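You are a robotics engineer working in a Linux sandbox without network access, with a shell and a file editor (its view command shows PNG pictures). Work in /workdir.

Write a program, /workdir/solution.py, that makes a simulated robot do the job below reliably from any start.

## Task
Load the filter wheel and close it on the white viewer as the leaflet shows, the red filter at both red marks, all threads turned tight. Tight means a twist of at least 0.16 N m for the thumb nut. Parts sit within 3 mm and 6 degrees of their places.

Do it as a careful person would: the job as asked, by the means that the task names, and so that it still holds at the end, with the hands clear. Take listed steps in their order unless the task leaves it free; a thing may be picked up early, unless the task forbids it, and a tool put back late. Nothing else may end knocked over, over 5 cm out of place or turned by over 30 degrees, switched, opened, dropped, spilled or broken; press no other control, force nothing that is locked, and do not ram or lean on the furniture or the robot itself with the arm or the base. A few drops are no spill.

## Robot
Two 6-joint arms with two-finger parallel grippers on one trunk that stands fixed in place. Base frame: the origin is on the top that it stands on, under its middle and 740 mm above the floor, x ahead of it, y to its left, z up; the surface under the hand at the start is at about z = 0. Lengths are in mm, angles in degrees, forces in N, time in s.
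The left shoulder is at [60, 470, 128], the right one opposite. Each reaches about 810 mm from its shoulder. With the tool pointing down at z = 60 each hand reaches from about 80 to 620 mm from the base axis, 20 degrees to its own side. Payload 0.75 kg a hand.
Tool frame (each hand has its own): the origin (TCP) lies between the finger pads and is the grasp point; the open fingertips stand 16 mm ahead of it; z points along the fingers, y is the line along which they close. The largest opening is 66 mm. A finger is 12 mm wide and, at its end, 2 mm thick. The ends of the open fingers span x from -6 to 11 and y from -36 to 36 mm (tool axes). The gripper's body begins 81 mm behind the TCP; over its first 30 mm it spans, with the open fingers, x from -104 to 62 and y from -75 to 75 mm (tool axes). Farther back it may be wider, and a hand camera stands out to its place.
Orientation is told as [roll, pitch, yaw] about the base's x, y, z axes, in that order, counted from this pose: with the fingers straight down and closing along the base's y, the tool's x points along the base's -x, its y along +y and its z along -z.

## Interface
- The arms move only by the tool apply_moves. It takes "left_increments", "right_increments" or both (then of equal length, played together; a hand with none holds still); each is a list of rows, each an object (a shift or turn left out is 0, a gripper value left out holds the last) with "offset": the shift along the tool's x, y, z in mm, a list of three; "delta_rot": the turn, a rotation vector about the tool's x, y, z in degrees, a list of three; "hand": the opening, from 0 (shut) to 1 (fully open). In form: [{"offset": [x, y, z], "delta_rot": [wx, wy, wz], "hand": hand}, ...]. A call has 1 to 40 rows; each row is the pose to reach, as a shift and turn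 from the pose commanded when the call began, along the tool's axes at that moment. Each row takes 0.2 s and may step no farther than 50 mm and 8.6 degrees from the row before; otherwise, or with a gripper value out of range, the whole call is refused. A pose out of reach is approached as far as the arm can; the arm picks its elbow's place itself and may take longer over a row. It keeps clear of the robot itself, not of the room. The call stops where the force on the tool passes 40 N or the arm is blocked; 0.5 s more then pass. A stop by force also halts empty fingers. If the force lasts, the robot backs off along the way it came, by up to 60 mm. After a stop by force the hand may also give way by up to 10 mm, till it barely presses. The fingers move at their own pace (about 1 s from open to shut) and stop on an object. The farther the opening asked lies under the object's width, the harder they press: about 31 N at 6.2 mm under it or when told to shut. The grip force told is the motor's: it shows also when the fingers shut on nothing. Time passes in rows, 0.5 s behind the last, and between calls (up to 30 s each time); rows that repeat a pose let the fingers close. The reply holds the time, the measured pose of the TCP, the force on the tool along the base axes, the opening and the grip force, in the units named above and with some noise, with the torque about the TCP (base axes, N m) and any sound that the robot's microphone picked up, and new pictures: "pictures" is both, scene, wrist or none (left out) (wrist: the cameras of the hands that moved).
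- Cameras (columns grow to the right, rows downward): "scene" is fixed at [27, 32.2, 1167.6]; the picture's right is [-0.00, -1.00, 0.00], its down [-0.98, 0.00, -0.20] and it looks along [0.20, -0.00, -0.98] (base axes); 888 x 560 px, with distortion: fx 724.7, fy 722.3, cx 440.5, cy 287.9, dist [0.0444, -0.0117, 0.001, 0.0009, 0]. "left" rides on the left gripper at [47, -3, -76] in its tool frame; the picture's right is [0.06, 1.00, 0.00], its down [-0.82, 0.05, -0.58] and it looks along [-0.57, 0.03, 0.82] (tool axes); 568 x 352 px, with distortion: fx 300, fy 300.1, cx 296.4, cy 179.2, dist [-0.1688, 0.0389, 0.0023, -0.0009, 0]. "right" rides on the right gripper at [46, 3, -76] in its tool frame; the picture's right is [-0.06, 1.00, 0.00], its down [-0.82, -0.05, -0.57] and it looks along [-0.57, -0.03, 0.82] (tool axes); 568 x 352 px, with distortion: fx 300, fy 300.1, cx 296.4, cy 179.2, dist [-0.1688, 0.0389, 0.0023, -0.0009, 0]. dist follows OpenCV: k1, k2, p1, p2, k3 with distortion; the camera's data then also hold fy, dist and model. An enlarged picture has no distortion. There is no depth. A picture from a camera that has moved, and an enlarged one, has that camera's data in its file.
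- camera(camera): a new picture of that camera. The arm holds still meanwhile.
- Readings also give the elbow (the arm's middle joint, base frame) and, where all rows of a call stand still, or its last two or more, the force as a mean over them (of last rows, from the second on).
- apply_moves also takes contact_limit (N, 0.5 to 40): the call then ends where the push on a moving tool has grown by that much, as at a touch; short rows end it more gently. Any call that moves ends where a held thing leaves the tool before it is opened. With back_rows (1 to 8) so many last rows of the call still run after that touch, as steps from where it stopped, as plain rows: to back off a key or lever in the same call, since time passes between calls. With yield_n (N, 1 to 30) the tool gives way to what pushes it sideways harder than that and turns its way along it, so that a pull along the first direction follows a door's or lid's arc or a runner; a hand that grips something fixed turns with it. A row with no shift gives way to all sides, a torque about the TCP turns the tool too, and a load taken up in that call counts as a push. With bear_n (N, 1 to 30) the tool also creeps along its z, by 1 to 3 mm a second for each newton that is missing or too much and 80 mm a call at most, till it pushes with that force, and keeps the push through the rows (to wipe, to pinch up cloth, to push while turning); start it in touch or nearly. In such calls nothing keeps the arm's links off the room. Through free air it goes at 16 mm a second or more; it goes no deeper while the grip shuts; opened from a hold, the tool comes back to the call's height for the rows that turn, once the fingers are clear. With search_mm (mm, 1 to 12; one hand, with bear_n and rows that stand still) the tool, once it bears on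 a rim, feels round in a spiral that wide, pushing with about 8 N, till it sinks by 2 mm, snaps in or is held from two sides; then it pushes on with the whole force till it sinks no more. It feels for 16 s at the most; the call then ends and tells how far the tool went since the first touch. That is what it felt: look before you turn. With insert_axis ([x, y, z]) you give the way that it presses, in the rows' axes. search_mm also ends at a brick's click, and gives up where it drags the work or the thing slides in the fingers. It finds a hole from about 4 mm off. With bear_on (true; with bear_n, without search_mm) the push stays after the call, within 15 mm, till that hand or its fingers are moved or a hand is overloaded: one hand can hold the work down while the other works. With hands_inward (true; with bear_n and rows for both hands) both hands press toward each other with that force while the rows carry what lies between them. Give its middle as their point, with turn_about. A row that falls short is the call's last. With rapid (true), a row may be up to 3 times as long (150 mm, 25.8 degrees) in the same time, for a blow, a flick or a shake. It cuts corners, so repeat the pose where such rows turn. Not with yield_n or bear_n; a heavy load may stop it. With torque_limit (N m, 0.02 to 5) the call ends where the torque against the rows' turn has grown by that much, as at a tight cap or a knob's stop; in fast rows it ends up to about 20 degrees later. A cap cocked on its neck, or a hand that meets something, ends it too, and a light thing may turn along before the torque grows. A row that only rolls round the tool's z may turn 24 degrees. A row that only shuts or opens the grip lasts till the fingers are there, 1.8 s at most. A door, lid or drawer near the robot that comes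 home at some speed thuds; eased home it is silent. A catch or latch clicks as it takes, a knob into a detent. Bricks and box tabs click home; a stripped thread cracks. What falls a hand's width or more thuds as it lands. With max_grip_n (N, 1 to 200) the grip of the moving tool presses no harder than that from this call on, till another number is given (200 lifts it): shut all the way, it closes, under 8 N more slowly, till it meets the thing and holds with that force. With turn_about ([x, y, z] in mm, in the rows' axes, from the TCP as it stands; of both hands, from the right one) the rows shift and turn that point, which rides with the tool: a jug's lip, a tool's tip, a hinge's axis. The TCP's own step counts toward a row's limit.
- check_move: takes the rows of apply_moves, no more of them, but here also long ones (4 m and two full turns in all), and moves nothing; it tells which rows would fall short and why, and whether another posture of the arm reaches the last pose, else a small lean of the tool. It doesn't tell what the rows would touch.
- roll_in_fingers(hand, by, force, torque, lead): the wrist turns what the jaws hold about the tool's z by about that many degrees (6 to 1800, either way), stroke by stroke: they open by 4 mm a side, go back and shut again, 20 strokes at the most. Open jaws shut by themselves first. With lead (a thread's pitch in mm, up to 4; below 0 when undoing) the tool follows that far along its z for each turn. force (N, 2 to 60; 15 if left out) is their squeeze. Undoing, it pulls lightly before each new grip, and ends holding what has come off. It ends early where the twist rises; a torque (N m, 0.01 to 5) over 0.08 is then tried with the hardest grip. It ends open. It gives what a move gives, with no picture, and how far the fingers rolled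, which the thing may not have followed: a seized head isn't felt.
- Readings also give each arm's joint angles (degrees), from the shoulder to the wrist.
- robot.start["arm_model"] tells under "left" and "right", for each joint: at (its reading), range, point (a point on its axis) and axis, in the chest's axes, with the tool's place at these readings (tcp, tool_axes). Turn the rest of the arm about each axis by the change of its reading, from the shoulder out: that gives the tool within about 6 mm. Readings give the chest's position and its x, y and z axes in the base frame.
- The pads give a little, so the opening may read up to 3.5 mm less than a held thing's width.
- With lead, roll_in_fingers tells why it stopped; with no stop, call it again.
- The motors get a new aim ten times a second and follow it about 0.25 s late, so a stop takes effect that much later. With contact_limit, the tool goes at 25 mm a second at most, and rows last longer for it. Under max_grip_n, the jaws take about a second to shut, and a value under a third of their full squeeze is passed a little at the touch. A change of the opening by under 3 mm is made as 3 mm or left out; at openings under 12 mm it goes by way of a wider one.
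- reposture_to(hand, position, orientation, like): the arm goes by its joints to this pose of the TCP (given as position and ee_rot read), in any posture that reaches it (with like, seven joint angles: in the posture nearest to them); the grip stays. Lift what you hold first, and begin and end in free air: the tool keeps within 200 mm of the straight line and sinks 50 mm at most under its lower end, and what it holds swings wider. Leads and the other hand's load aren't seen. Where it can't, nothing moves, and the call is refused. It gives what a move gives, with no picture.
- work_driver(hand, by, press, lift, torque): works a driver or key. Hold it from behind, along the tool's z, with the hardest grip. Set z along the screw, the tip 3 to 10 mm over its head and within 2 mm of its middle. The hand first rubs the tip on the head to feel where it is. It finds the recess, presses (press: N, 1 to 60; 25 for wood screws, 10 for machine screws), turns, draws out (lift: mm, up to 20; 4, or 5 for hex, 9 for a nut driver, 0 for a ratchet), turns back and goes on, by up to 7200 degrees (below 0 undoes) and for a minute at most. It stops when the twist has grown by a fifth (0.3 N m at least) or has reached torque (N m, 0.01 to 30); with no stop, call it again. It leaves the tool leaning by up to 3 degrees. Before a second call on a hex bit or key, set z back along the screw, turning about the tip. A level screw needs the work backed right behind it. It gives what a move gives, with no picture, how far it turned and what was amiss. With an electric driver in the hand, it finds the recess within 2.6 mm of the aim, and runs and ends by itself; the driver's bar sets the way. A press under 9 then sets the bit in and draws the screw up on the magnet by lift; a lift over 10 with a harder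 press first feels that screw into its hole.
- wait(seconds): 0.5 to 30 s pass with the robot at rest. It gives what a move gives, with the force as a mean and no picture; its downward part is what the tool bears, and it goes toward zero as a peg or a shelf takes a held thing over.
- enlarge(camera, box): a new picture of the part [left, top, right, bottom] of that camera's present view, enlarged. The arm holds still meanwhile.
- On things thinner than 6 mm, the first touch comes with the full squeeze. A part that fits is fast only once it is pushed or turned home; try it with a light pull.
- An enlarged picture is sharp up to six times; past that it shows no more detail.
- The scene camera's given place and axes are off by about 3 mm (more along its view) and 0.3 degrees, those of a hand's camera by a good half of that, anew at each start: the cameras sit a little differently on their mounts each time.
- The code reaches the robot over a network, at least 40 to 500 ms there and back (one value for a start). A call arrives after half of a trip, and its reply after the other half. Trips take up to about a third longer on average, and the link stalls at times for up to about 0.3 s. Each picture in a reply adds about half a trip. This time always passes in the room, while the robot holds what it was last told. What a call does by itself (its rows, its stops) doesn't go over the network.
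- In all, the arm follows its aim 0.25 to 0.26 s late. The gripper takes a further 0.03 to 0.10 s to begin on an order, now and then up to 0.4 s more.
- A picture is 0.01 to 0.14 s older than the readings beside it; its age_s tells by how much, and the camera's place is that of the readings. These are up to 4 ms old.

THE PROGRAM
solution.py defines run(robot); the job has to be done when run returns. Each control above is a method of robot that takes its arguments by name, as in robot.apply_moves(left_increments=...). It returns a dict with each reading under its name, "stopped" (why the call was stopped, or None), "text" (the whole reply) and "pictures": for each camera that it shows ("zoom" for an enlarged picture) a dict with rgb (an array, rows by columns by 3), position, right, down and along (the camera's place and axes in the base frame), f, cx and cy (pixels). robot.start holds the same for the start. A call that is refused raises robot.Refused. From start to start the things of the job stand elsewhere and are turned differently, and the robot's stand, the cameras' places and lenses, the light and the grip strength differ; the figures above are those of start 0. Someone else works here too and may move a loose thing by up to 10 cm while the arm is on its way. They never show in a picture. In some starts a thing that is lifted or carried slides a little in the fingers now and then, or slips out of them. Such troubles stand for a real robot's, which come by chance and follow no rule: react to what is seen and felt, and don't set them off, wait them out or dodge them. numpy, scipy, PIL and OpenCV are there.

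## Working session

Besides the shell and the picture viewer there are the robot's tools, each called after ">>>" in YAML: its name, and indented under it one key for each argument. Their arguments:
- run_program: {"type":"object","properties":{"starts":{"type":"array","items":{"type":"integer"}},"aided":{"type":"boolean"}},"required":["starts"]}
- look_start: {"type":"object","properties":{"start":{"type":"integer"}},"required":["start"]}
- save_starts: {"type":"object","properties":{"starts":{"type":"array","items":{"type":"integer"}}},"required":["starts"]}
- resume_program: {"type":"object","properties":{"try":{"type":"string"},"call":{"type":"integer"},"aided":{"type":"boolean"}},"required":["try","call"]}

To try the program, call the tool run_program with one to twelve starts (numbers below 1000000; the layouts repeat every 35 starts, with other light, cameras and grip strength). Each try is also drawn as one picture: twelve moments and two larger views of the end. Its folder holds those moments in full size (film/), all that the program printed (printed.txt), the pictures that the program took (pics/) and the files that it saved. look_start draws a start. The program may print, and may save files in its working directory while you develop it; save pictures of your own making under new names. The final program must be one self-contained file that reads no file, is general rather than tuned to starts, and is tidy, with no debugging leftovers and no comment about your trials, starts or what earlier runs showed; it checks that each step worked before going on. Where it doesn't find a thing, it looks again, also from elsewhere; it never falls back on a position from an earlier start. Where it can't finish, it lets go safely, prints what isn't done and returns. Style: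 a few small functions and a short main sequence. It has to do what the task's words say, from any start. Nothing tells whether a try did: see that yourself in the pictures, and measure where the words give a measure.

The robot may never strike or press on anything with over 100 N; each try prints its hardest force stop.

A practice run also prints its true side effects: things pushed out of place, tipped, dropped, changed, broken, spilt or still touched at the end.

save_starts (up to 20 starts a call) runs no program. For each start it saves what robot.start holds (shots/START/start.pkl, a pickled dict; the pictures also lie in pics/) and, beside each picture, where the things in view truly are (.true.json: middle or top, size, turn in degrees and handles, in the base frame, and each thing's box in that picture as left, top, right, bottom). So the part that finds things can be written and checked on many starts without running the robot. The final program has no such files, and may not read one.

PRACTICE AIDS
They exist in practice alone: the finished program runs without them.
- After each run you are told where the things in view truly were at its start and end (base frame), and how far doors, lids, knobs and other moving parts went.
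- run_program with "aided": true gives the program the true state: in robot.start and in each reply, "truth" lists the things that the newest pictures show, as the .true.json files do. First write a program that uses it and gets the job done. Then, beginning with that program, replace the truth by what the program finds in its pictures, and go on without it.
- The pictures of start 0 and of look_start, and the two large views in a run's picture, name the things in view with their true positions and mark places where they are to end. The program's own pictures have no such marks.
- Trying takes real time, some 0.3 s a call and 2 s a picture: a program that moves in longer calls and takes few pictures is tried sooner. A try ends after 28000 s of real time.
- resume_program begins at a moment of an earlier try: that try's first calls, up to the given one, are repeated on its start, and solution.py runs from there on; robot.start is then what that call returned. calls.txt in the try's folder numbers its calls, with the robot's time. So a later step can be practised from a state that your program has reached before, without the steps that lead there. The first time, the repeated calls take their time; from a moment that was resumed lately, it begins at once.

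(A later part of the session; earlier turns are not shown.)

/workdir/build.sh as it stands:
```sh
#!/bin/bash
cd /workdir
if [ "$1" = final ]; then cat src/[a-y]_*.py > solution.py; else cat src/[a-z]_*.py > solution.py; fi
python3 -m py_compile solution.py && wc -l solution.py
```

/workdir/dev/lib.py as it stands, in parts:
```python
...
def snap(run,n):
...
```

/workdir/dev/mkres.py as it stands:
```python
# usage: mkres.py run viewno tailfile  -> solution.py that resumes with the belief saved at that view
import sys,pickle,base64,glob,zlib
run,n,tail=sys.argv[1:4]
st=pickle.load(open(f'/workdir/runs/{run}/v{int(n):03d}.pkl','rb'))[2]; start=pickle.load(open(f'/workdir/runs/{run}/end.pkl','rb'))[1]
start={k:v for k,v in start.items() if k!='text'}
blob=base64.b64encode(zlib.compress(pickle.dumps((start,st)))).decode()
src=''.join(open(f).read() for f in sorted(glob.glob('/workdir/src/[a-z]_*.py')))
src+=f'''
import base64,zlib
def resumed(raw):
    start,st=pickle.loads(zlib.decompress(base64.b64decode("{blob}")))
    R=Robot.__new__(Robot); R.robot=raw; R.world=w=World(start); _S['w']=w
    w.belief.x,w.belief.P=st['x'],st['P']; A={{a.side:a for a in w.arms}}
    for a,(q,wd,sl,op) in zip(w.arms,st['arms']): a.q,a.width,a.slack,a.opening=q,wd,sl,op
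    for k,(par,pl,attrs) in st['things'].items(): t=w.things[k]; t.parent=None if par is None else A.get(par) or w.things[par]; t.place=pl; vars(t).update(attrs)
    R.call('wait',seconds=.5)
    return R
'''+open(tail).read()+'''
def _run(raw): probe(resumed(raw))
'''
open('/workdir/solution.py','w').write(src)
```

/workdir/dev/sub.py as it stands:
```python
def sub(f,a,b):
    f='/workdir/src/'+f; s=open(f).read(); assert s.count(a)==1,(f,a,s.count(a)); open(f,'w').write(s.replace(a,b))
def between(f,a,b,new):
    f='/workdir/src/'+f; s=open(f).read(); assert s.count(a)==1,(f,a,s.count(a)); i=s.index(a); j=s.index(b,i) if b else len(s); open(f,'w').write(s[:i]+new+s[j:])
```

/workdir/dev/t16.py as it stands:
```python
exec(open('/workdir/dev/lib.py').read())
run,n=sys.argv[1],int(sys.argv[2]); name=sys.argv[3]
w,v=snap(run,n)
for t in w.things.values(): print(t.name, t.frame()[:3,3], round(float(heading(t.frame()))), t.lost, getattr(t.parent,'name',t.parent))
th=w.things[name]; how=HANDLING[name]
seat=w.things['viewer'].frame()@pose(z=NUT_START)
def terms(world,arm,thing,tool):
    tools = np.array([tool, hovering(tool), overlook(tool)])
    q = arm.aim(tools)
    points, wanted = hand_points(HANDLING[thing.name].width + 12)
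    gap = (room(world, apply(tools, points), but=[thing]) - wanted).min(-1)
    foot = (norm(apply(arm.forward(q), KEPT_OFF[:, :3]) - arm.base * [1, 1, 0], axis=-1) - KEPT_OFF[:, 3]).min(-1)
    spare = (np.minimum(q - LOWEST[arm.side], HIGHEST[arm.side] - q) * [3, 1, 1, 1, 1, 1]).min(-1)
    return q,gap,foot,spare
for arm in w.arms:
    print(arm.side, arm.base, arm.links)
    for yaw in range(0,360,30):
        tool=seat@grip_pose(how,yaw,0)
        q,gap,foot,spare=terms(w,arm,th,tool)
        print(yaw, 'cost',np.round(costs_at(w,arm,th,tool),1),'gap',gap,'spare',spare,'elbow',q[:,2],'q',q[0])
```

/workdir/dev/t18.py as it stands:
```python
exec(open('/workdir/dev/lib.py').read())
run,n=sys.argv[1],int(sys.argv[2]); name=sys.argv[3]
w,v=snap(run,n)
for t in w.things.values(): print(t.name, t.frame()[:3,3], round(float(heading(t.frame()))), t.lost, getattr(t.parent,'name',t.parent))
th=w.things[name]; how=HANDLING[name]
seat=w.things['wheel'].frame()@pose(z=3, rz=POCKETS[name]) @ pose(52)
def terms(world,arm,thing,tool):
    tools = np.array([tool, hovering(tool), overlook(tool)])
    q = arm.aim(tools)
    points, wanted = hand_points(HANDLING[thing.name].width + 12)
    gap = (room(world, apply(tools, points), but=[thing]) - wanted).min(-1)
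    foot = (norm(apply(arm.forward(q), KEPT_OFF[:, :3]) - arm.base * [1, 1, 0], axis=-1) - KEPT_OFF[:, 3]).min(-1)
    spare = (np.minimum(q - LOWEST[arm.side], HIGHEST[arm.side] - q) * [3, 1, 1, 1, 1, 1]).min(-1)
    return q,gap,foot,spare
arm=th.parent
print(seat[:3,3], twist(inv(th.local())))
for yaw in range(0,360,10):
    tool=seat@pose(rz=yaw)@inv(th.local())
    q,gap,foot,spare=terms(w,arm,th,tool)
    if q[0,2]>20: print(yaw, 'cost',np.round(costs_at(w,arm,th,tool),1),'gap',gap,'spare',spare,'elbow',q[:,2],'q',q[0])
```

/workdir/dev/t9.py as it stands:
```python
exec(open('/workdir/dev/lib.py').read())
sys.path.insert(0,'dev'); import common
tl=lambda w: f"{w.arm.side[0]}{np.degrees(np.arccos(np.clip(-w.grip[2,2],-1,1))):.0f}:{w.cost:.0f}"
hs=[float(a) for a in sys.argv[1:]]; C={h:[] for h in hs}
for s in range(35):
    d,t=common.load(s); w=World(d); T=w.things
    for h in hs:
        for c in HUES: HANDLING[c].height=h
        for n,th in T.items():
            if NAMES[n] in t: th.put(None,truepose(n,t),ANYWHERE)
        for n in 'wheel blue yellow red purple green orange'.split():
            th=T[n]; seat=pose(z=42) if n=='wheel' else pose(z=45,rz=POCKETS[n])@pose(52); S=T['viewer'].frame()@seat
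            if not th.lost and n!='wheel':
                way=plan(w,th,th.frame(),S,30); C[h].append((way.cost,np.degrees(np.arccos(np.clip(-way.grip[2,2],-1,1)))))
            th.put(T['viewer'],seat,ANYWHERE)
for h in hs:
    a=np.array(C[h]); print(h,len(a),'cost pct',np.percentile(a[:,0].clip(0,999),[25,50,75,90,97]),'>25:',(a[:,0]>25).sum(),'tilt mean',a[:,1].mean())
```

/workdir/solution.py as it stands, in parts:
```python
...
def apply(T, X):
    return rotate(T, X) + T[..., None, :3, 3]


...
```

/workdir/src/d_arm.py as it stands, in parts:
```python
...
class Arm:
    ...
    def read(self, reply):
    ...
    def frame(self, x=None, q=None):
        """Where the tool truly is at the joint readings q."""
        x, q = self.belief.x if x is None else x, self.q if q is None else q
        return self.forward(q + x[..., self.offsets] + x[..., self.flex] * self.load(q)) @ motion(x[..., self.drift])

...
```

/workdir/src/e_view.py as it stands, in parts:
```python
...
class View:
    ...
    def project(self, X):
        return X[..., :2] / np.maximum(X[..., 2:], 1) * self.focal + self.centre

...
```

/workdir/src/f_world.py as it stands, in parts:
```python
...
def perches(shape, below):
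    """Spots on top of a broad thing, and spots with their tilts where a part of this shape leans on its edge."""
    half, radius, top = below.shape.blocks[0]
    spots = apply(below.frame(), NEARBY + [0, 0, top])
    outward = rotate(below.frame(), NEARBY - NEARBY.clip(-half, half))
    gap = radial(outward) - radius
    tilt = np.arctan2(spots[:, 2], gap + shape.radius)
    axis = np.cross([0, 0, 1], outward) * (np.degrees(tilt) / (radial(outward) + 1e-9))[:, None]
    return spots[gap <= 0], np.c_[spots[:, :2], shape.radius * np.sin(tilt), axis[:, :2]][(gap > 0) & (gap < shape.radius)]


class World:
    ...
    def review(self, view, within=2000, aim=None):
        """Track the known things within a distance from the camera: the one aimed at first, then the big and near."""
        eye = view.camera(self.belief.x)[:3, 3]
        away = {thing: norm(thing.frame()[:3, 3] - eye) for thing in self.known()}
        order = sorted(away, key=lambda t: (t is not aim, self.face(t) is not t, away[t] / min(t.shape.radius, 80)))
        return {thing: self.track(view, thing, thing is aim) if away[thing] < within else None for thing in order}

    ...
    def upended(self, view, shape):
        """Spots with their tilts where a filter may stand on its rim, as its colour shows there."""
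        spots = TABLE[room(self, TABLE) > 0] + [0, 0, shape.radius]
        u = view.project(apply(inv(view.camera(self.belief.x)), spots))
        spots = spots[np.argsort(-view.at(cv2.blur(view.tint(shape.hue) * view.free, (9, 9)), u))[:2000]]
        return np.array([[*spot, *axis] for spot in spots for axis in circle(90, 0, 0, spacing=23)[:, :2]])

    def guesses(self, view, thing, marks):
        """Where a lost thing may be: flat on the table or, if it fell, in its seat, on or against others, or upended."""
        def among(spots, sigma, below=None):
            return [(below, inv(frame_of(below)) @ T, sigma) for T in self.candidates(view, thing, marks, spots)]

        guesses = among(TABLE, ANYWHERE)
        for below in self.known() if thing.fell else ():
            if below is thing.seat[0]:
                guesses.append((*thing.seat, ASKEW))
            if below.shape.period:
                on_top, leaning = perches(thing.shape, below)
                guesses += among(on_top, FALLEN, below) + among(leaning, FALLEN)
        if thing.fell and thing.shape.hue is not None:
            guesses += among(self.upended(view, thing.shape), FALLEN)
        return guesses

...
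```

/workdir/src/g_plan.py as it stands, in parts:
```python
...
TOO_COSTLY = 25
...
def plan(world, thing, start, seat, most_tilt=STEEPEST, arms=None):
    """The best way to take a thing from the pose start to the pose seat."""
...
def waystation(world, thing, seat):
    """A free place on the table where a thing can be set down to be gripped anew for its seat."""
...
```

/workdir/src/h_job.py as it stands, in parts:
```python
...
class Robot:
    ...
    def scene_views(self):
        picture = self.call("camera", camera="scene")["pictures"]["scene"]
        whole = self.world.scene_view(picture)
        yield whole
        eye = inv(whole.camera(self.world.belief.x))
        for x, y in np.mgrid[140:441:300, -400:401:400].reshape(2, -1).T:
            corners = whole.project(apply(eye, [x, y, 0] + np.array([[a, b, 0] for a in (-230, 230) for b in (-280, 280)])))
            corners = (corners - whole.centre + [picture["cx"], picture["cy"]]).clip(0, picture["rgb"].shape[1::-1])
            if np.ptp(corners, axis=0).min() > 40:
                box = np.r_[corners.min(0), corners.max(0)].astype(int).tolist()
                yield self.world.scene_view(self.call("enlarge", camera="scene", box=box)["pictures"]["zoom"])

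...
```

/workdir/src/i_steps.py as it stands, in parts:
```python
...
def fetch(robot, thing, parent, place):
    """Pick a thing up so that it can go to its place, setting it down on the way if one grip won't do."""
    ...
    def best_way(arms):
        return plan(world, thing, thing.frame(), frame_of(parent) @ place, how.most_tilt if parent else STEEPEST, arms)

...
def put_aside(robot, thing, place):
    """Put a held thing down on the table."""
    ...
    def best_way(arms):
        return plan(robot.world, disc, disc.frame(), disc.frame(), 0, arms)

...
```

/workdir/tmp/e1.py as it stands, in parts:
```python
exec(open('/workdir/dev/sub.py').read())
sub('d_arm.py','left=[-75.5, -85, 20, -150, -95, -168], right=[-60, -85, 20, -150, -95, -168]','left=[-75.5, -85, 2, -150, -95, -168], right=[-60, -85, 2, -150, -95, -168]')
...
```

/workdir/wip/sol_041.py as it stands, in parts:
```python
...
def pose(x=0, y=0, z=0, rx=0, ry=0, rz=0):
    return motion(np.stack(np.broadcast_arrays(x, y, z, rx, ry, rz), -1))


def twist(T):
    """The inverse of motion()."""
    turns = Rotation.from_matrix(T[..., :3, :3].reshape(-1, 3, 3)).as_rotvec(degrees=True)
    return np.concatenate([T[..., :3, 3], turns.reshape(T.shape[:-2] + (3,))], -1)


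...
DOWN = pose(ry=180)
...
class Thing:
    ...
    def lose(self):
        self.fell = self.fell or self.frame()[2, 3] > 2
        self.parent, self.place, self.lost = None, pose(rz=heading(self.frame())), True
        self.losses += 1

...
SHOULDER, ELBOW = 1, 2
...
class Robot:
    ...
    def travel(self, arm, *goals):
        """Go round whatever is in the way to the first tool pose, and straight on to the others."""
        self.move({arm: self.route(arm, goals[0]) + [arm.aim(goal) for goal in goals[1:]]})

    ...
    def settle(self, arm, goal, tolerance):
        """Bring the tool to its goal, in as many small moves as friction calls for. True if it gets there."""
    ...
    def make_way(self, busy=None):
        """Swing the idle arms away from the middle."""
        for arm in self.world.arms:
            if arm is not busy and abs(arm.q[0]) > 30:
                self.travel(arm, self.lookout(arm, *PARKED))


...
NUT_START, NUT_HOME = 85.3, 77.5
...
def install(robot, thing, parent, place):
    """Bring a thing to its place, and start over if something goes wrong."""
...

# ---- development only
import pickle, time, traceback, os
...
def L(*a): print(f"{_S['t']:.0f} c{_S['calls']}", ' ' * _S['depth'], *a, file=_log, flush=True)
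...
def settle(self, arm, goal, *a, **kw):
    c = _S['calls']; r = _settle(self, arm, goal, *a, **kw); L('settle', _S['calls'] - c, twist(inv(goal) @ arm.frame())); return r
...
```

```bash
cd /workdir && grep -n "least_bend\|LOWEST = " src/d_arm.py && sed -n 92,112p src/g_plan.py && sed -n 93,125p src/i_steps.py
```

```text
7:LOWEST = dict(left=[-75.5, -85, 2, -150, -95, -168], right=[-60, -85, 2, -150, -95, -168])
48:    def joints(self, T, least_bend=0):
53:        c = np.arccos(np.clip(cosine, -1, np.cos(np.radians(least_bend))))
81:            q = self.joints(tool @ inv(self.frame(q=q)) @ self.forward(q), least_bend=12)

def costs_at(world, arm, thing, tool):
    """Costs of holding a thing with the tool at these poses, and of coming from above; endless if out of reach."""
    tools = np.array([tool, hovering(tool), overlook(tool)])
    q = arm.aim(tools)
    points, wanted = hand_points(HANDLING[thing.name].width + 12)
    gap = (room(world, apply(tools, points), but=[thing]) - wanted).min(-1)
    foot = (norm(apply(arm.forward(q), KEPT_OFF[:, :3]) - arm.base * [1, 1, 0], axis=-1) - KEPT_OFF[:, 3]).min(-1)
    spare = (np.minimum(q - LOWEST[arm.side], HIGHEST[arm.side] - q) * [3, 1, 1, 1, 1, 1]).min(-1)
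    short = norm((arm.frame(q=q) - tools)[..., :3, 3], axis=-1)
    costs = (2 * np.exp(-gap / 2) + 20 * np.exp(-foot / 6) + 6 * np.exp(-spare / 12) + 25 * np.exp(-q[..., ELBOW] / 12)
             + short ** 2 / 2 + (q[..., 5] / 120) ** 2 + (q[..., 3] / 40) ** 2 + (6 * tools[..., 2, 1]) ** 2)
    for balked in arm.balked:
        costs += 15 * np.exp(-(((q - balked) / [10, 10, 15, 25, 15, 30]) ** 2).sum(-1))
    upright = -tools[..., 2, 2] > np.cos(np.radians(STEEPEST + 5))
    return np.where(upright & (spare > 0) & (short < 20), costs, np.inf).max(0)


def plan(world, thing, start, seat, most_tilt=STEEPEST, arms=None):
    """The best way to take a thing from the pose start to the pose seat."""
    how = HANDLING[thing.name]


def fetch(robot, thing, parent, place):
    """Pick a thing up so that it can go to its place, setting it down on the way if one grip won't do."""
    world, how = robot.world, HANDLING[thing.name]

    def best_way(arms):
        return plan(world, thing, thing.frame(), frame_of(parent) @ place, how.most_tilt if parent else STEEPEST, arms)

    for _ in range(6):
        robot.find(thing, parent)
        if thing.frame()[2, 2] < .5:
            # A filter on its rim is alike on both sides, so the side that is easier to reach counts as its top.
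            sides = thing.frame() @ pose(z=[0, thing.shape.top], rx=[0, 180])
            thing.put(None, min(sides, key=lambda side: plan(world, thing, side, side).cost), ASKEW)
        way = best_way(world.arms)
        if parent and way.cost > TOO_COSTLY:
            spot = waystation(world, thing, parent.frame() @ place)
            fetch(robot, thing, None, spot)
            put_aside(robot, thing, spot)
            continue
        if parent and thing.shape is WHEEL:
            # The wheel will hide the viewer from the hand, so the hand looks at the viewer first.
            if not all(sight(robot, way.arm, parent, over(parent.frame() @ place @ way.grip))
                       for over in (overlook, lambda tool: raised(tool, how.entry + how.lead + 15))):
                continue
        arm = reach_for(robot, thing, best_way)
        if arm:
            return pick_up(robot, arm, thing)
    raise Trouble(f"the {thing.name} could not be picked up")


def misfit(thing, seat):
```

```bash
cd /workdir && cat > tmp/e2.py <<'E'
exec(open('/workdir/dev/sub.py').read())
sub('i_steps.py','''        way = best_way(world.arms)
        if parent and way.cost > TOO_COSTLY:
            spot = waystation(world, thing, parent.frame() @ place)
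            fetch(robot, thing, None, spot)
            put_aside(robot, thing, spot)
            continue
''','''        way = best_way(world.arms)
        if parent and way.cost > TOO_COSTLY:
            spot = waystation(world, thing, parent.frame() @ place)
            if plan(world, thing, spot, parent.frame() @ place, how.most_tilt).cost < way.cost - 3:
                fetch(robot, thing, None, spot)
                put_aside(robot, thing, spot)
                continue
''')
E
python3 tmp/e2.py; python3 dev/t16.py 041_start134 123 nut | sed -n 12,25p | cut -c1-120; python3 dev/t18.py 041_start140 76 green | tail -n 9 | cut -c1-110; time python3 dev/t9.py 6.5; sed -n 488,500p runs/041_start134/log.txt | cut -c1-120
```

```text
left [ 60.1 470.  128. ] [305.83 300.05 199.72]
0 cost 102.4 gap [15.88 29.8  29.8 ] spare [17.33 15.8  10.  ] elbow [27.64 19.94 12.  ] q [-52.77  58.67  27.64   4.18 
30 cost 12.7 gap [15.86 29.8  29.76] spare [17.35 15.82 10.  ] elbow [27.68 19.99 12.  ] q [-52.77  58.65  27.68   4.17 
60 cost 6.7 gap [15.85 29.8  29.73] spare [17.36 15.84 19.99] elbow [27.7  20.02 27.8 ] q [-52.77  58.64  27.7    4.15  
90 cost 6.4 gap [15.86 29.8  29.72] spare [17.36 15.84 24.71] elbow [27.71 20.03 36.42] q [-52.78  58.64  27.71   4.12  
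120 cost 6.3 gap [15.87 29.8  29.73] spare [17.35 15.83 26.89] elbow [27.69 20.01 40.32] q [-52.78  58.65  27.69   4.09 
150 cost 6.4 gap [15.89 29.8  29.76] spare [17.33 15.81 26.57] elbow [27.66 19.96 39.75] q [-52.79  58.67  27.66   4.08 
180 cost 6.6 gap [15.9 29.8 29.8] spare [17.31 15.78 23.75] elbow [27.62 19.9  34.68] q [-52.79  58.69  27.62   4.08  95
210 cost 6.8 gap [15.87 29.8  29.84] spare [17.29 15.75 18.28] elbow [27.58 19.85 24.63] q [-52.78  58.71  27.58   4.09 
240 cost 21.6 gap [15.86 29.8  29.87] spare [17.28 15.73 10.  ] elbow [27.55 19.82 12.  ] q [ -52.78   58.72   27.55    
270 cost 142.0 gap [15.85 29.8  29.88] spare [17.28 15.73 10.  ] elbow [27.55 19.81 12.  ] q [ -52.77   58.72   27.55   
300 cost inf gap [15.86 29.8  29.87] spare [-1.64 -1.63 -2.15] elbow [27.57 19.83 12.  ] q [ -52.77   58.71   27.57    4
330 cost inf gap [15.88 29.8  29.84] spare [7.64 7.62 6.63] elbow [27.6  19.88 12.  ] q [-52.77  58.7   27.6    4.17  95
right [  60.1 -470.   128. ] [305.89 300.06 199.82]
270 cost 11.9 gap [-2.8  26.86 20.93] spare [14.66 12.3  26.01] elbow [30.76 14.77 40.21] q [63.64 61.34 30.76
280 cost 11.5 gap [-2.8  29.35 20.94] spare [15.54 13.9  27.67] elbow [32.42 17.85 43.16] q [63.12 60.46 32.42
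290 cost 11.2 gap [-2.8  34.96 20.95] spare [16.05 14.75 28.65] elbow [33.39 19.48 44.87] q [62.56 59.95 33.39
300 cost 11.2 gap [-2.8  35.99 20.95] spare [16.21 15.   28.95] elbow [33.68 19.95 45.39] q [61.98 59.79 33.68
310 cost 11.3 gap [-2.8 38.2 21.9] spare [16.01 14.68 28.58] elbow [33.3  19.34 44.76] q [ 61.4   59.99  33.3 
320 cost 11.5 gap [-2.8  36.06 21.02] spare [15.45 13.74 27.55] elbow [32.25 17.55 42.93] q [ 60.84  60.55  32
330 cost 12.0 gap [-2.8  34.94 21.02] spare [14.52 12.03 25.81] elbow [30.5  14.24 39.86] q [ 60.33  61.48  30
340 cost 13.8 gap [-2.8  29.32 21.02] spare [13.2  10.   23.31] elbow [27.98 12.   35.36] q [ 59.87  62.8   27
350 cost 29.6 gap [-2.8  26.93 21.02] spare [11.42 10.   19.85] elbow [24.58 12.   29.04] q [ 59.49  64.58  24
6.5 209 cost pct [ 4.66  7.08  9.86 13.41 29.43] >25: 8 tilt mean 9.186602962580173
388 c266    v115 
388 c267    v116 
388 c268    v117 
388 c269    v118 cov 0.97/1/w0.94/b2 | whe 0.93/1/w0.23/b0 | vie 0.52/0/w0.23/b0
388 c269    v118 found nut [253.2  47.1   0. ] 0
388 c269    > sight right nut
402 c270     mv l [79.68, -0.85, 1.14, 0.37, -0.43, 0.18] miss [-0.05, -0.87, 0.68, 0.1, -0.5, 0.46] F [-3.0, -1.1, -2.2
405 c271     mv r [10.75, 44.9, -26.85, 2.87, -33.43, -34.55] miss [0.51, 0.58, 0.49, 0.04, -0.37, 0.43] F [-2.7, -8.0, 
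405 c272     v119 nut 0.90/0/w0.80/b3 [ 0.7  0.4  0.4  0.  -0.  -1.6] | cov 0.95/0/w0.21/b2 [ 0.1  0.1 -0.2  0.2  0.  -0
405 c272    < sight True
405 c272    > approach right nut
407 c274     mv r [1.95, 10.14, -4.15, -0.57, -6.99, 5.34] miss [-0.13, -0.16, 0.06, 0.16, 0.08, -0.35] F [-0.1, 1.9, 2.
407 c275     v120 nut 0.90/1/w0.75/b3 [ 0.3  0.1  0.4 -0.1  0.1 -2.1] | whe 1.00/0/w0.04/b2 [-0. -0.  0.  0. -0.  0.] | 
real	0m30.424s
user	0m27.715s
sys	0m2.394s
```

```bash
cd /workdir && cat > tmp/e3.py <<'E'
exec(open('/workdir/dev/sub.py').read())
between('g_plan.py','    short = norm(','    for balked in','''    costs = (2 * np.exp(-gap / 2) + 20 * np.exp(-foot / 6) + 6 * np.exp(-spare / 12)
             + (q[..., 5] / 120) ** 2 + (q[..., 3] / 40) ** 2 + (6 * tools[..., 2, 1]) ** 2)
''')
sub('g_plan.py','''    return np.where(upright & (spare > 0) & (short < 20), costs, np.inf).max(0)''','''    short = norm((arm.frame(q=q) - tools)[..., :3, 3], axis=-1)
    stretch = np.exp((28 - q[..., ELBOW]) / 6) + short ** 2 / 2
    return np.where(upright & (spare > 0) & (short < 20), costs, np.inf).max(0) + stretch.max(0)''')
E
python3 tmp/e3.py; python3 dev/t9.py 6.5; python3 - <<'E'
import re
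s=open('/workdir/wip/sol_041.py').read()
s=s[:s.index('# ---- development only')]
t=open('/workdir/dev/t9.py').read().replace("exec(open('/workdir/dev/lib.py').read())","exec(open('/workdir/dev/lib.py').read()); exec(open('/workdir/tmp/old.py').read())")
open('/workdir/tmp/old.py','w').write(s); open('/workdir/tmp/t9old.py','w').write(t)
E
python3 tmp/t9old.py 6.5
cat > tmp/tail.py <<'E'
def probe(R):
    T=R.world.things
    T['nut'].lose(); T['nut'].fell=False
    install(R, T['nut'], T['viewer'], pose(z=NUT_START))
    arm=R.world.arms[0]
    for d in (540,560,570,580,560):
        goal=pose(*arm.base[:2],rz=-40)@pose(d,0,150)@DOWN
        R.travel(arm,goal); ok=R.settle(arm,goal,(2,2,5,2,2,2)); L('stretch',d,ok,arm.q,twist(inv(goal)@arm.frame()))
    R.make_way()
E
python3 dev/mkres.py 041_start134 118 tmp/tail.py
```

```text
6.5 209 cost pct [ 4.43  6.93  9.78 13.56 29.4 ] >25: 8 tilt mean 9.641148413040586
6.5 209 cost pct [ 4.32  6.41  9.32 13.56 29.4 ] >25: 8 tilt mean 8.875598177891176
```

>>> resume_program:
  try: "041_start134"
  call: 269

```text
start 134: the program ran to its end; ended at 591 s after 109 calls; force stops 0; side effects: none; picture: runs/042_start134/film.png
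truly, at the start (base frame, mm): filter viewer middle [402.0, 35.0, 44.0], turned -92.0 degrees; filter wheel middle [156.0, 279.0, 15.0], turned 107.0 degrees; red filter middle [179.0, -345.0, 8.0], turned -107.0 degrees; yellow filter middle [349.0, 325.0, 8.0], turned -127.0 degrees; blue filter middle [488.0, 422.0, 8.0], turned 97.0 degrees; orange filter middle [339.0, -373.0, 8.0], turned 80.0 degrees; green filter middle [178.0, 30.0, 8.0], turned 109.0 degrees; purple filter middle [122.0, -90.0, 8.0], turned -176.0 degrees; wheel cover middle [378.0, -202.0, 8.0], turned 9.0 degrees; thumb nut middle [248.0, 49.0, 9.0], turned 165.0 degrees; leaflet middle [614.0, 50.0, 133.0], turned -90.0 degrees
truly, at the end (base frame, mm): filter viewer middle [402.0, 35.0, 44.0], turned -92.0 degrees; filter wheel middle [402.0, 35.0, 57.0], turned -92.0 degrees; red filter middle [351.0, 37.0, 53.0], turned 87.0 degrees; yellow filter middle [375.0, -9.0, 53.0], turned -167.0 degrees; blue filter middle [427.0, -10.0, 53.0], turned 50.0 degrees; orange filter middle [454.0, 34.0, 53.0], turned 98.0 degrees; green filter middle [429.0, 79.0, 53.0], turned -172.0 degrees; purple filter middle [377.0, 81.0, 53.0], turned 109.0 degrees; wheel cover middle [402.0, 36.0, 68.0], turned 28.0 degrees; thumb nut middle [402.0, 35.0, 86.0], turned 127.0 degrees; large lens cell middle [390.0, -860.0, 10.0], turned -90.0 degrees; aperture ring middle [270.0, -880.0, 9.0], turned -90.0 degrees
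```

```bash
cd /workdir && grep -n "stretch\|TROUBLE\|waystation\|< screw_on\|Mz" runs/042_start134/log.txt | tail -n 22 | cut -c1-170; ./build.sh; awk 'length>120{print FILENAME": "FNR": "length}' src/[a-y]_*.py
```

```text
66:467 c46    roll -299.7 got -299.2 Mz -0.01 w 60.4 0.1 nutz 84.0
71:476 c49    roll 299.9 got 299.4 Mz 0.06 w 28.1 15.8 nutz 84.0
74:483 c52    roll -299.9 got -299.4 Mz -0.01 w 60.4 0.2 nutz 83.0
80:492 c56    roll 299.7 got 299.2 Mz -0.01 w 28.5 16.0 nutz 83.0
83:499 c59    roll -299.9 got -299.5 Mz -0.01 w 60.4 0.1 nutz 81.9
88:508 c62    roll 299.7 got 299.1 Mz 0.05 w 28.5 16.2 nutz 81.9
91:514 c65    roll -299.5 got -298.9 Mz -0.06 w 60.4 0.1 nutz 80.9
96:523 c68    roll 299.7 got 299.2 Mz 0.07 w 28.5 15.2 nutz 81.0
99:530 c71    roll -299.9 got -299.5 Mz -0.01 w 60.4 0.0 nutz 79.9
107:542 c77    roll 299.5 got 299.0 Mz 0.08 w 28.5 15.5 nutz 79.9
110:548 c80    roll -299.8 got -299.4 Mz 0.0 w 60.4 0.1 nutz 78.9
117:557 c83    roll 299.7 got 249.9 Mz -0.13 w 28.5 16.2 nutz 78.7
119:558 c84     roll 2.5 got 0.0 Mz 0.13 w 28.1 32.4 nutz 77.9
120:559 c85     roll 2.5 got 1.6 Mz 0.29 w 28.1 31.5 nutz 77.9
121:561 c86     roll 2.5 got 2.8 Mz 0.3 w 28.1 32.0 nutz 77.9
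122:562 c87     roll 2.5 got 1.9 Mz 0.35 w 28.1 32.2 nutz 77.9
127:566 c91   < screw_on True
132:572 c93  stretch 540 True [-41.2  52.8  32.    3.8  97.2  -0.8] [ 0.5 -0.5  3.7  0.1  0.5  0. ]
136:574 c95  stretch 560 True [-41.1  61.8  14.3   4.1 105.2  -0.7] [-0.1  1.3 -0.5 -0.2 -0.2 -0. ]
144:579 c101  stretch 570 False [-41.2  64.2   8.8   3.9 107.6  -1.2] [ 6.4 -0.5 -3.7  0.1 -0.8 -0.3]
152:585 c107  stretch 580 False [-41.2  63.3  11.9   3.9 101.   -0.7] [-0.1 -0.4  2.   0.1 -5.2  0.1]
155:586 c108  stretch 560 True [-41.2  63.4  11.6   4.  106.7  -0.7] [-1.   0.3  2.6 -0.   0.3  0.1]
1559 solution.py
src/e_view.py: 10: 123
src/e_view.py: 16: 123
src/f_world.py: 16: 123
src/f_world.py: 138: 121
src/h_job.py: 104: 124
```

```bash
cd /workdir && cat src/a_geom.py src/b_shapes.py src/c_belief.py
```

```text
"""Load the filter wheel on the white viewer and close it, as the leaflet shows.

Models of the parts are fitted to the edges in the pictures. A Kalman filter
keeps the parts' poses together with the errors of the arms and cameras, and
the arms are steered by it. Lengths are in mm, angles in degrees.
"""
from dataclasses import dataclass, replace
from typing import Callable

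import cv2
import numpy as np
from numpy.linalg import inv, norm
from scipy.ndimage import gaussian_filter1d
from scipy.spatial.transform import Rotation


class Trouble(Exception):
    """A step did not work."""


# ------------------------------------------------------------- rigid motions

def motion(d):
    """4 x 4 poses from shifts and rotation vectors, given as (..., 6)."""
    d = np.array(d, float)
    T = np.zeros(d.shape[:-1] + (4, 4))
    turns = Rotation.from_rotvec(d[..., 3:].reshape(-1, 3), degrees=True)
    T[..., :3, :3] = turns.as_matrix().reshape(d.shape[:-1] + (3, 3))
    T[..., :3, 3] = d[..., :3]
    T[..., 3, 3] = 1
    return T


def pose(x=0, y=0, z=0, rx=0, ry=0, rz=0):
    return motion(np.stack(np.broadcast_arrays(x, y, z, rx, ry, rz), -1))


def twist(T):
    """The inverse of motion()."""
    turns = Rotation.from_matrix(T[..., :3, :3].reshape(-1, 3, 3)).as_rotvec(degrees=True)
    return np.concatenate([T[..., :3, 3], turns.reshape(T.shape[:-2] + (3,))], -1)


def rotate(T, X):
    return X @ np.swapaxes(T[..., :3, :3], -1, -2)


def apply(T, X):
    return rotate(T, X) + T[..., None, :3, 3]


def radial(X):
    return np.hypot(X[..., 0], X[..., 1])


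def heading(T):
    return np.degrees(np.arctan2(T[..., 1, 0], T[..., 0, 0]))


def wrap(angle, period=360):
    return (angle + period / 2) % period - period / 2


DOWN = pose(ry=180)


# ----------------------------------------------------------------- the parts
# An edge sample is: point, tangent, contrast (1: brighter, or more coloured, outside;
# -1: inside; 0: either) and the side from which it shows (NEAR, FAR or 0: any).

NEAR, FAR = 1, -1
SIX = pose(rz=np.arange(6) * 60)[:, :2, 0]
HUES = dict(red=0, orange=25, yellow=51, green=130, blue=222, purple=277)


def circle(r, z, sign, side=0, at=(0, 0), spacing=1.5):
    a = np.linspace(0, 2 * np.pi, int(2 * np.pi * r / spacing), endpoint=False)
    c, s = np.cos(a), np.sin(a)
    return np.stack(np.broadcast_arrays(at[0] + r * c, at[1] + r * s, z, -s, c, 0, sign, side), 1)


def polygon(corners, z, sign, side=0, spacing=1.5):
    P = np.c_[corners, np.broadcast_to(z, len(corners))]
    return np.array([[*a + (b - a) * t, *(b - a) / norm(b - a), sign, side]
                     for a, b in zip(P, np.roll(P, -1, 0)) for t in np.arange(.12, .9, spacing / norm(b - a))])


def square(half, z, sign, side):
    return polygon(half * np.array([[1, 1], [-1, 1], [-1, -1], [1, -1]]), z, sign, side)


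def hexagon(across, z, sign, side=0):
    return polygon(SIX * across / 3 ** .5, z, sign, side)


def holes(r, z, sign, side=0):
    return np.vstack([circle(r, z, sign, side, 52 * c) for c in SIX])


def sixfold(X):
    """Distance from the nearest hole's axis, and across the hub's flats from its middle."""
    a, r = wrap(np.arctan2(X[..., 1], X[..., 0]), np.pi / 3), radial(X)
    return np.hypot(r * np.cos(a) - 52, r * np.sin(a)), r * np.cos(abs(a) - np.pi / 6)


def viewer_solid(X):
    box = abs(X[..., :2]).max(-1) < np.minimum(87.5, 125 - X[..., 2])
    post = radial(X) < np.select([X[..., 2] < 42, X[..., 2] < 75], [16, 6], 3)
    return box & (X[..., 2] < 40) | post


def wheel_solid(X):
    (hole, hub), z = sixfold(X), X[..., 2]
    return (z < 9) & (radial(X) < 78) & (hole > np.where(z < 3, 17, 20.3)) | (hub < np.minimum(14, 42.5 - z))


def cover_solid(X):
    hole, hub = sixfold(X)
    return (radial(X) < np.where(X[..., 2] < 3, 78, 21.5)) & (hole > 17) & (hub > 14.4)


def filter_solid(X):
    return (radial(X) < 19.6) & ((radial(X) > 17.8) | (X[..., 2] < 5))


def nut_solid(X):
    return radial(X) < np.where(X[..., 2] < 3, 19, np.minimum(14.8, 31 - X[..., 2]))


def leaflet_solid(X):
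    return (abs(X[..., 1]) < 210) & (X[..., 0] > .585 * X[..., 2] + 2)


@dataclass
class Shape:
    key: np.ndarray      # edges that are found without knowing how the part is turned
    more: np.ndarray     # its other edges
    solid: Callable
    blocks: tuple        # what a hand keeps clear of: half side, radius round it, top
    radius: float
    period: float = 0    # turn after which it looks the same; 0 if the turn needn't be sought
    faint: float = .1    # least contrast of an edge
    pivot: float = 0     # x of the key's middle
    hue: float = None
    dark: bool = False

    @property
    def top(self):
        return self.blocks[-1][2]


VIEWER = Shape(
    np.vstack([circle(19, 40.9, 1, at=(52, 0)), circle(16.6, 40.9, -1, at=(52, 0))]),
    np.vstack([square(87.4, 38.6, -1, FAR), square(88, 1.5, 0, NEAR), circle(16, 42.6, 0, FAR),
               circle(16, 40.5, 1, NEAR), polygon([[79.2, 0], [86.2, -5.2], [86.2, 5.2]], 40.9, 1)]),
    viewer_solid, ((88, 0, 41), (0, 6, 88)), 124, period=360, faint=.03, pivot=52)
WHEEL = Shape(
    np.vstack([circle(78, 9, 1, FAR), circle(78, 0, 1, NEAR)]),
    np.vstack([holes(17, 0, -1, FAR), holes(17, 3, -1, NEAR), hexagon(25, 30, -1, FAR), circle(6.2, 30, 1)]),
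    wheel_solid, ((0, 78, 9), (0, 16.2, 30)), 78, period=60, faint=.05, dark=True)
COVER = Shape(
    np.vstack([circle(78, 3, 0, FAR), circle(78, 0, 0, NEAR), circle(22, 3, 1, NEAR)]),
    np.vstack([holes(17, 0, 0, FAR), holes(17, 3, 0, NEAR), hexagon(28.7, 16, 0), circle(21.5, 15.6, 0, FAR)]),
    cover_solid, ((0, 78, 3), (0, 22, 16)), 78, period=60, faint=.015)
NUT = Shape(
    np.vstack([circle(19, 1, 1, NEAR), circle(14.3, 17, 1, FAR)]),
    np.vstack([circle(19, 3, 1, FAR), circle(19, 3, 1, NEAR, spacing=3), circle(4.3, 18, 1)]),
    nut_solid, ((0, 19, 3), (0, 15, 18)), 19, faint=.08, dark=True)
LEAFLET = Shape(
    polygon([[3, 211], [3, -211], [155, -211], [155, 211]], [5, 5, 265, 265], -1, spacing=10),
    np.empty((0, 8)), leaflet_solid, ((0, -999, 265),), 300, faint=.03)
FILTERS = {colour: Shape(np.vstack([circle(20, 14.5, -1, FAR), circle(20, .5, -1, NEAR)]), circle(17.5, 15, 0, NEAR),
                         filter_solid, ((0, 20, 15),), 20, faint=.06, hue=hue) for colour, hue in HUES.items()}


# ------------------------------------------------------------ what is known

class Belief:
    """Kalman filter whose state is made of blocks of six errors each."""

    def __init__(self):
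        self.x, self.P = np.zeros(0), np.zeros((0, 0))

    def block(self, sigma):
        self.x, self.P = np.pad(self.x, (0, 6)), np.pad(self.P, (0, 6))
        block = slice(len(self.x) - 6, len(self.x))
        self.fade(block, 0, sigma)
        return block

    def fade(self, block, keep, sigma):
        """Keep a share of a block's errors and add fresh uncertainty."""
        self.x[block] *= keep
        self.P[block] *= keep
        self.P[:, block] *= keep
        self.P[block, block] += np.diag(np.square(sigma))

    def predict(self, frame):
        """The pose that frame(state) gives, its Jacobian and its covariance."""
        T = frame(self.x + np.eye(len(self.x) + 1, len(self.x), -1) * 1e-3)
        J = twist(inv(T[0]) @ T[1:]).T * 1e3
        return T[0], J, J @ self.P @ J.T + 1e-6 * np.eye(6)

    def update(self, frame, fitted, weight):
        """Take in a pose that was fitted to edges with the given information matrix."""
        T, J, C = self.predict(frame)
        loose = C + FIT_NOISE
        goal = T @ motion(C @ inv(loose) @ twist(inv(T) @ fitted))
        for _ in range(3):
            self.x = self.x + self.P @ J.T @ inv(C) @ twist(inv(frame(self.x)) @ goal)
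        P = self.P - self.P @ J.T @ weight @ inv(np.eye(6) + loose @ weight) @ J @ self.P
        self.P = (P + P.T) / 2


FIT_NOISE = np.diag(np.square([.15, .15, .25, .25, .25, .15]))
ANYWHERE = (40, 40, .3, .1, .1, 10)      # of a thing on the table
ASKEW = (2, 2, 3, 4, 4, 5)               # of a thing in or on its seat
FALLEN = (20, 20, 8, 12, 12, 10)         # of a thing that has fallen onto others


class Thing:
    """A part: on the table, in a hand or on another part."""

    def __init__(self, belief, name, shape):
        self.belief, self.name, self.shape = belief, name, shape
        self.edges = np.vstack([shape.key, shape.more])
        self.errors = belief.block(ANYWHERE)
        self.parent, self.place = None, np.eye(4)
        self.lost, self.fell, self.losses = True, False, 0
        self.seat = None     # the parent and the place on it that it is being brought to

    def put(self, parent, place, sigma):
        self.parent, self.place, self.lost = parent, place, False
        self.belief.fade(self.errors, 0, sigma)

    def loosen(self, sigma, pivot=0):
        """Add uncertainty; tilts are about a point at the height pivot."""
        lever = np.eye(6)
        lever[0, 4], lever[1, 3] = np.radians([-pivot, pivot])
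        self.belief.P[self.errors, self.errors] += lever * np.square(sigma) @ lever.T

    def lose(self):
        self.fell = self.fell or self.frame()[2, 3] > 2
        self.parent, self.place, self.lost = None, pose(rz=heading(self.frame())), True
        self.losses += 1

    def local(self, x=None):
        return self.place @ motion((self.belief.x if x is None else x)[..., self.errors])

    def frame(self, x=None):
        return self.parent.frame(x) @ self.local(x) if self.parent else self.local(x)

    def held(self):
        return isinstance(self.parent, Arm)

    def root(self):
        """The lowest part of the stack that this one is in."""
        return self.parent.root() if isinstance(self.parent, Thing) else self

    def jolt(self, size):
        """Allow for a shift that may have come about unnoticed."""
        if self.held():
            self.loosen(size * np.array([.6, .6, 5, 7, 7, 3]), pivot=.72 * self.shape.top)
        elif self.parent and self.shape.hue is not None:
            self.loosen(size * np.array([1, 1, 3, 7, 7, 0]))
            self.parent.loosen((0, 0, 0, 0, 0, 5))
        else:
            self.root().loosen(size * np.array([4, 4, 0, 0, 0, 3]))
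            self.loosen((0, 0, 0, 0, 0, 5))


def frame_of(parent):
    return parent.frame() if parent else np.eye(4)
```

```bash
cd /workdir && cat src/e_view.py
```

```text
# -------------------------------------------------------------------- seeing

class View:
    """A picture freed of distortion; camera(state) gives the pose it was taken from."""

    def __init__(self, picture, camera, arm=None):
        self.camera, self.maps = camera, {}
        lens = np.array([[picture["f"], 0, picture["cx"]], [0, picture.get("fy", picture["f"]), picture["cy"]], [0, 0, 1]])
        margin = 40
        self.focal, self.centre = lens.diagonal()[:2], lens[:2, 2] + margin
        rgb = picture["rgb"].astype(np.float32)
        self.size = np.array(rgb.shape[1::-1]) + 2 * margin
        grid = cv2.initUndistortRectifyMap(lens, np.array(picture.get("dist", [0.] * 5)), None,
                                           lens + np.outer([margin, margin, 0], [0, 0, 1]), tuple(self.size), cv2.CV_32FC1)
        self.rgb = cv2.remap(rgb, *grid, cv2.INTER_CUBIC, borderMode=cv2.BORDER_REPLICATE).clip(0, 255)
        free = cv2.remap(np.ones(rgb.shape[:2], np.uint8), *grid, cv2.INTER_NEAREST)
        free[[0, -1]] = free[:, [0, -1]] = 0
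        for side in (-1, 1) if arm else ():
            corners = finger(arm.width, (0, 71)) * [1, side, 1]
            corners = self.project(apply(inv(camera(arm.belief.x)) @ arm.frame(), corners))
            cv2.fillConvexPoly(free, cv2.convexHull(corners.astype(np.int32)), 0)
        self.free = cv2.erode(free, np.ones((7, 7))) > 0
        self.rgb = cv2.GaussianBlur(self.rgb, (0, 0), .6)
        lit = self.rgb[self.free & (self.rgb.min(2) > 60) & (np.ptp(self.rgb, axis=2) < 50)]
        grey = np.median(lit, 0) if len(lit) else np.full(3, 150, np.float32)
        self.hsv, self.brightness = cv2.cvtColor(self.rgb * (150 / grey), cv2.COLOR_RGB2HSV), self.rgb.mean(2)

    def project(self, X):
        return X[..., :2] / np.maximum(X[..., 2:], 1) * self.focal + self.centre

    def at(self, image, u):
        u = np.clip(u + .5, 0, self.size - 1).astype(int)
        return image[u[..., 1], u[..., 0]]

    def tint(self, hue):
        """The strength of a colour at each pixel; without a hue, the brightness."""
        if hue is None:
            return self.brightness
        if hue not in self.maps:
            near = np.exp(-(wrap(self.hsv[..., 0] - hue) / (30 if hue > 90 else 14)) ** 4)
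            self.maps[hue] = self.hsv[..., 1] * self.hsv[..., 2] * near
        return self.maps[hue]

    def slopes(self, shape):
        """The direction in which brightness, or the shape's colour, grows at each pixel."""
        key = shape.hue, shape.faint
        if key not in self.maps:
            level = cv2.GaussianBlur(np.log(self.tint(shape.hue) + 25), (0, 0), 1.1)
            slope = np.stack(np.gradient(level)[::-1], -1)
            self.maps[key] = slope * (self.free / (radial(slope) + shape.faint / 2))[..., None]
        return self.maps[key]

    def suits(self, shape, T):
        """Whether a part is not seen edge-on and, if colourless, is as dark or as light as it should be."""
        if T[:3, 2] @ T[:3, 3] > -.2 * norm(T[:3, 3]):
            return False
        rim = shape.key[self.outline(T, shape.key)[2], :3] * [.9, .9, 1]
        _, saturation, value = self.at(self.hsv, self.project(apply(T, rim))).T
        return shape.hue is not None or np.median(saturation * value) < 22 and (np.median(value) < 75) == shape.dark

    def red_dot(self, T):
        """By how much the wheel is truly turned from the pose T; None if its dot doesn't show."""
        u = self.project(apply(T, np.c_[SIX * 75.5, [9] * 6]))
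        red = self.at(self.tint(HUES["red"]) * self.free, u)
        return 60 * red.argmax() if red.max() > max(15, 3 * np.sort(red)[-2]) else None

    def outline(self, T, edges):
        """Pixels of edge samples, their outward normals, and whether their side shows."""
        X, along = apply(T, edges[:, :3]), rotate(T, edges[:, 3:6])
        along = along[..., :2] * X[..., 2:] - X[..., :2] * along[..., 2:]
        normal = along[..., ::-1] * [-1, 1] / (radial(along)[..., None] + 1e-9)
        outward = rotate(T, np.cross(edges[:, 3:6], [0, 0, 1]))
        return self.project(X), normal, (outward * X).sum(-1) * edges[:, 7] <= 0

    def facing(self, T, edges):
        """The edge samples whose side shows, thinned out to some pixels apart."""
        u, _, shows = self.outline(T, edges)
        marks = np.r_[0, radial(np.diff(u, axis=0)).clip(0, 3).cumsum()] // 3
        return edges[shows & (np.diff(marks, prepend=-1) > 0)]

    def visible(self, T, edges, solids):
        """The edge samples that are in the picture and behind none of the (pose, shape) solids."""
        edges = self.facing(T, edges)
        edges = edges[self.at(self.free, self.project(apply(T, edges[:, :3])))]
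        for place, shape in solids:
            X, eye = apply(inv(place) @ T, edges[:, :3]), inv(place)[:3, 3]
            rise = np.linspace(.4, shape.top - .4, min(shape.top, 50)) - X[:, 2:]
            rays = X[:, None] + (rise / (eye[2] - X[:, 2:]))[..., None] * (eye - X)[:, None]
            edges = edges[~((rise > .7) & shape.solid(rays)).any(1)]
        return edges

    def score(self, shape, edges, poses):
        """How well the picture's slopes follow the edges at each of the poses."""
        scores = []
        for some in np.array_split(poses, len(poses) // 1000 + 1):
            u, normal, shows = self.outline(some, edges)
            agree = (self.at(self.slopes(shape), u) * normal).sum(-1)
            agree = np.where(edges[:, 6], agree * edges[:, 6], abs(agree)).clip(0)
            scores.append((agree * agree * agree * shows).sum(-1) / (shows.sum(-1) + 1))
        return np.concatenate(scores)

    def trace(self, shape, edges, T, reach):
        """Points of the picture's edges within reach (pixels) of the samples, their normals, and which exist."""
        u, normal, _ = self.outline(T, edges)
        steps = np.arange(-reach - 2, reach + 2.1, .5)
        lines = [u[:, None] + steps[:, None] * normal[:, None] + normal[:, None, ::-1] * [k, -k] for k in (-1, 0, 1)]
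        rgb, level = (np.mean([cv2.remap(image, line, None, cv2.INTER_LINEAR) for line in np.float32(lines)], 0)
                      for image in (self.rgb, self.tint(shape.hue)))
        change, rise = (2 * gaussian_filter1d(profile, 1, axis=1, order=1) for profile in (rgb, level))
        slope = np.where(edges[:, 6:7], rise * edges[:, 6:7], np.sqrt((change ** 2).mean(2)))
        peaks = (slope >= np.roll(slope, 1, 1)) & (slope > np.roll(slope, -1, 1)) & (abs(steps) <= reach)
        peaks &= (slope > shape.faint * (rgb.mean(2) + 25) / 2) & (level > 6)
        i, j = np.arange(len(u)), (peaks * slope * np.exp(-(steps / reach) ** 2)).argmax(1)
        a, b, c = slope[i, j - 1], slope[i, j], slope[i, j + 1]
        shift = steps[j] + .25 * (a - c) / np.minimum(a - 2 * b + c, -1e-6)
        return u + shift[:, None] * normal, normal, peaks[i, j]


@dataclass
class Fit:
    pose: np.ndarray
    weight: np.ndarray   # information matrix
    share: float         # of the visible edge samples, those that the picture bears out
    whole: float         # the same of all that face the camera
    score: float
    surprise: float      # squared distance from the expected pose, in standard deviations
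    blur: float          # how uncertain the edges' places were beforehand, in pixels

    def merit(self):
        return self.share - self.surprise / 150


def home_in(view, shape, edges, start, spread):
    """The best scoring pose around start, from ever tighter clouds of trial poses."""
    random = np.random.default_rng(0)
    root = np.linalg.cholesky(spread)
    best = np.zeros((1, 6))
    for scale, count in ((1.4, 1500), (.4, 500), (.15, 300)):
        trials = np.vstack([best, np.resize(best, (count, 6)) + scale * random.normal(size=(count, 6))])
        scores = view.score(shape, edges, start @ motion(trials @ root.T)) - .003 * (trials ** 2).sum(1)
        best = trials[np.argsort(-scores)[:12]]
    return start @ motion(root @ best[0])


def fit(view, thing, others, expected, covariance, spread):
    """Fit a thing's edges to the picture, near its expected pose in the camera's frame."""
    shape, prior = thing.shape, inv(covariance + FIT_NOISE)
    edges = view.visible(expected, thing.edges, others + [(expected, shape)])
    if len(edges) < 20:
        return None
    T = home_in(view, shape, edges[::len(edges) // 100 + 1], expected, spread + FIT_NOISE)
    for reach in (5, 3, 2, 1.5):
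        if reach > 2:
            edges = view.visible(T, thing.edges, others + [(T, shape)])
        if len(edges) < 20:
            return None
        points, normal, found = view.trace(shape, edges, T, reach)
        for _ in range(3):
            near = T @ motion(np.eye(7, 6, -1) * .01)
            misses = ((view.project(apply(near, edges[:, :3])) - points) * normal).sum(-1)
            miss, J = misses[0], (misses[1:] - misses[0]) * 100
            trust = found / (1 + (miss * 3 / reach) ** 2) ** 2
            weight = (J * trust) @ J.T
            T = T @ motion(-inv(weight + prior) @ (J @ (trust * miss) + prior @ twist(inv(expected) @ T)))
    off, good = twist(inv(expected) @ T), found & (abs(miss) < 1 + .15 * view.focal[0] / T[2, 3])
    return Fit(T, weight, good.mean(), good.sum() / len(view.facing(T, thing.edges)),
               view.score(shape, edges, T[None])[0], off @ prior @ off, np.sqrt((covariance @ J * J).sum(0).mean()))
```

```bash
cd /workdir && cat > tmp/e4.py <<'E'
exec(open('/workdir/dev/sub.py').read())
sub('e_view.py','''        lens = np.array([[picture["f"], 0, picture["cx"]], [0, picture.get("fy", picture["f"]), picture["cy"]], [0, 0, 1]])
        margin = 40
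        self.focal, self.centre = lens.diagonal()[:2], lens[:2, 2] + margin
        rgb = picture["rgb"].astype(np.float32)
        self.size = np.array(rgb.shape[1::-1]) + 2 * margin
        grid = cv2.initUndistortRectifyMap(lens, np.array(picture.get("dist", [0.] * 5)), None,
                                           lens + np.outer([margin, margin, 0], [0, 0, 1]), tuple(self.size), cv2.CV_32FC1)
''','''        rgb, margin = picture["rgb"].astype(np.float32), 40
        self.focal = np.array([picture["f"], picture.get("fy", picture["f"])], float)
        self.centre = np.array([picture["cx"], picture["cy"]]) + margin
        self.size = np.array(rgb.shape[1::-1]) + 2 * margin
        lens, ideal = (np.c_[np.eye(3, 2) * self.focal, [*middle, 1]] for middle in (self.centre - margin, self.centre))
        distortion = np.array(picture.get("dist", [0.] * 5))
        grid = cv2.initUndistortRectifyMap(lens, distortion, None, ideal, tuple(self.size), cv2.CV_32FC1)
''')
sub('f_world.py','''    return spots[gap <= 0], np.c_[spots[:, :2], shape.radius * np.sin(tilt), axis[:, :2]][(gap > 0) & (gap < shape.radius)]
''','''    leaning = np.c_[spots[:, :2], shape.radius * np.sin(tilt), axis[:, :2]]
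    return spots[gap <= 0], leaning[(gap > 0) & (gap < shape.radius)]
''')
sub('f_world.py','''"""Where a lost thing may be: flat on the table or, if it fell, in its seat, on or against others, or upended."""''','''"""Where a lost thing may be: on the table or, if it fell, in its seat, on or against others, or upended."""''')
sub('h_job.py','''            corners = whole.project(apply(eye, [x, y, 0] + np.array([[a, b, 0] for a in (-230, 230) for b in (-280, 280)])))
''','''            corners = np.array([[x + a, y + b, 0] for a in (-230, 230) for b in (-280, 280)])
            corners = whole.project(apply(eye, corners))
''')
E
python3 tmp/e4.py; awk 'length>120{print FILENAME": "FNR": "length}' src/[a-y]_*.py; python3 - <<'E'
exec(open('/workdir/dev/lib.py').read())
w,v=snap('041_start140',76); a=v.rgb.copy(); print(v.focal,v.centre,w.review(v,300))
exec(open('/workdir/tmp/old.py').read())
w,v=snap('041_start140',76); print(abs(v.rgb-a).max())
E
./build.sh; cp solution.py wip/sol_043.py
```

```text
[300.  300.1] [336.4 219.2] {<__main__.Thing object at 0x7f5ea8721f30>: True, <__main__.Thing object at 0x7f5e8f7db110>: True, <__main__.Thing object at 0x7f5ea83facf0>: True, <__main__.Thing object at 0x7f5e8f688ad0>: None, <__main__.Thing object at 0x7f5ea83fabe0>: True, <__main__.Thing object at 0x7f5ea86e3410>: None, <__main__.Thing object at 0x7f5ea82ac180>: None, <__main__.Thing object at 0x7f5ea8206850>: None, <__main__.Thing object at 0x7f5ea8206c50>: None, <__main__.Thing object at 0x7f5ea834c6e0>: None, <__main__.Thing object at 0x7f5e8f7dafd0>: True}
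0.0
1561 solution.py
```

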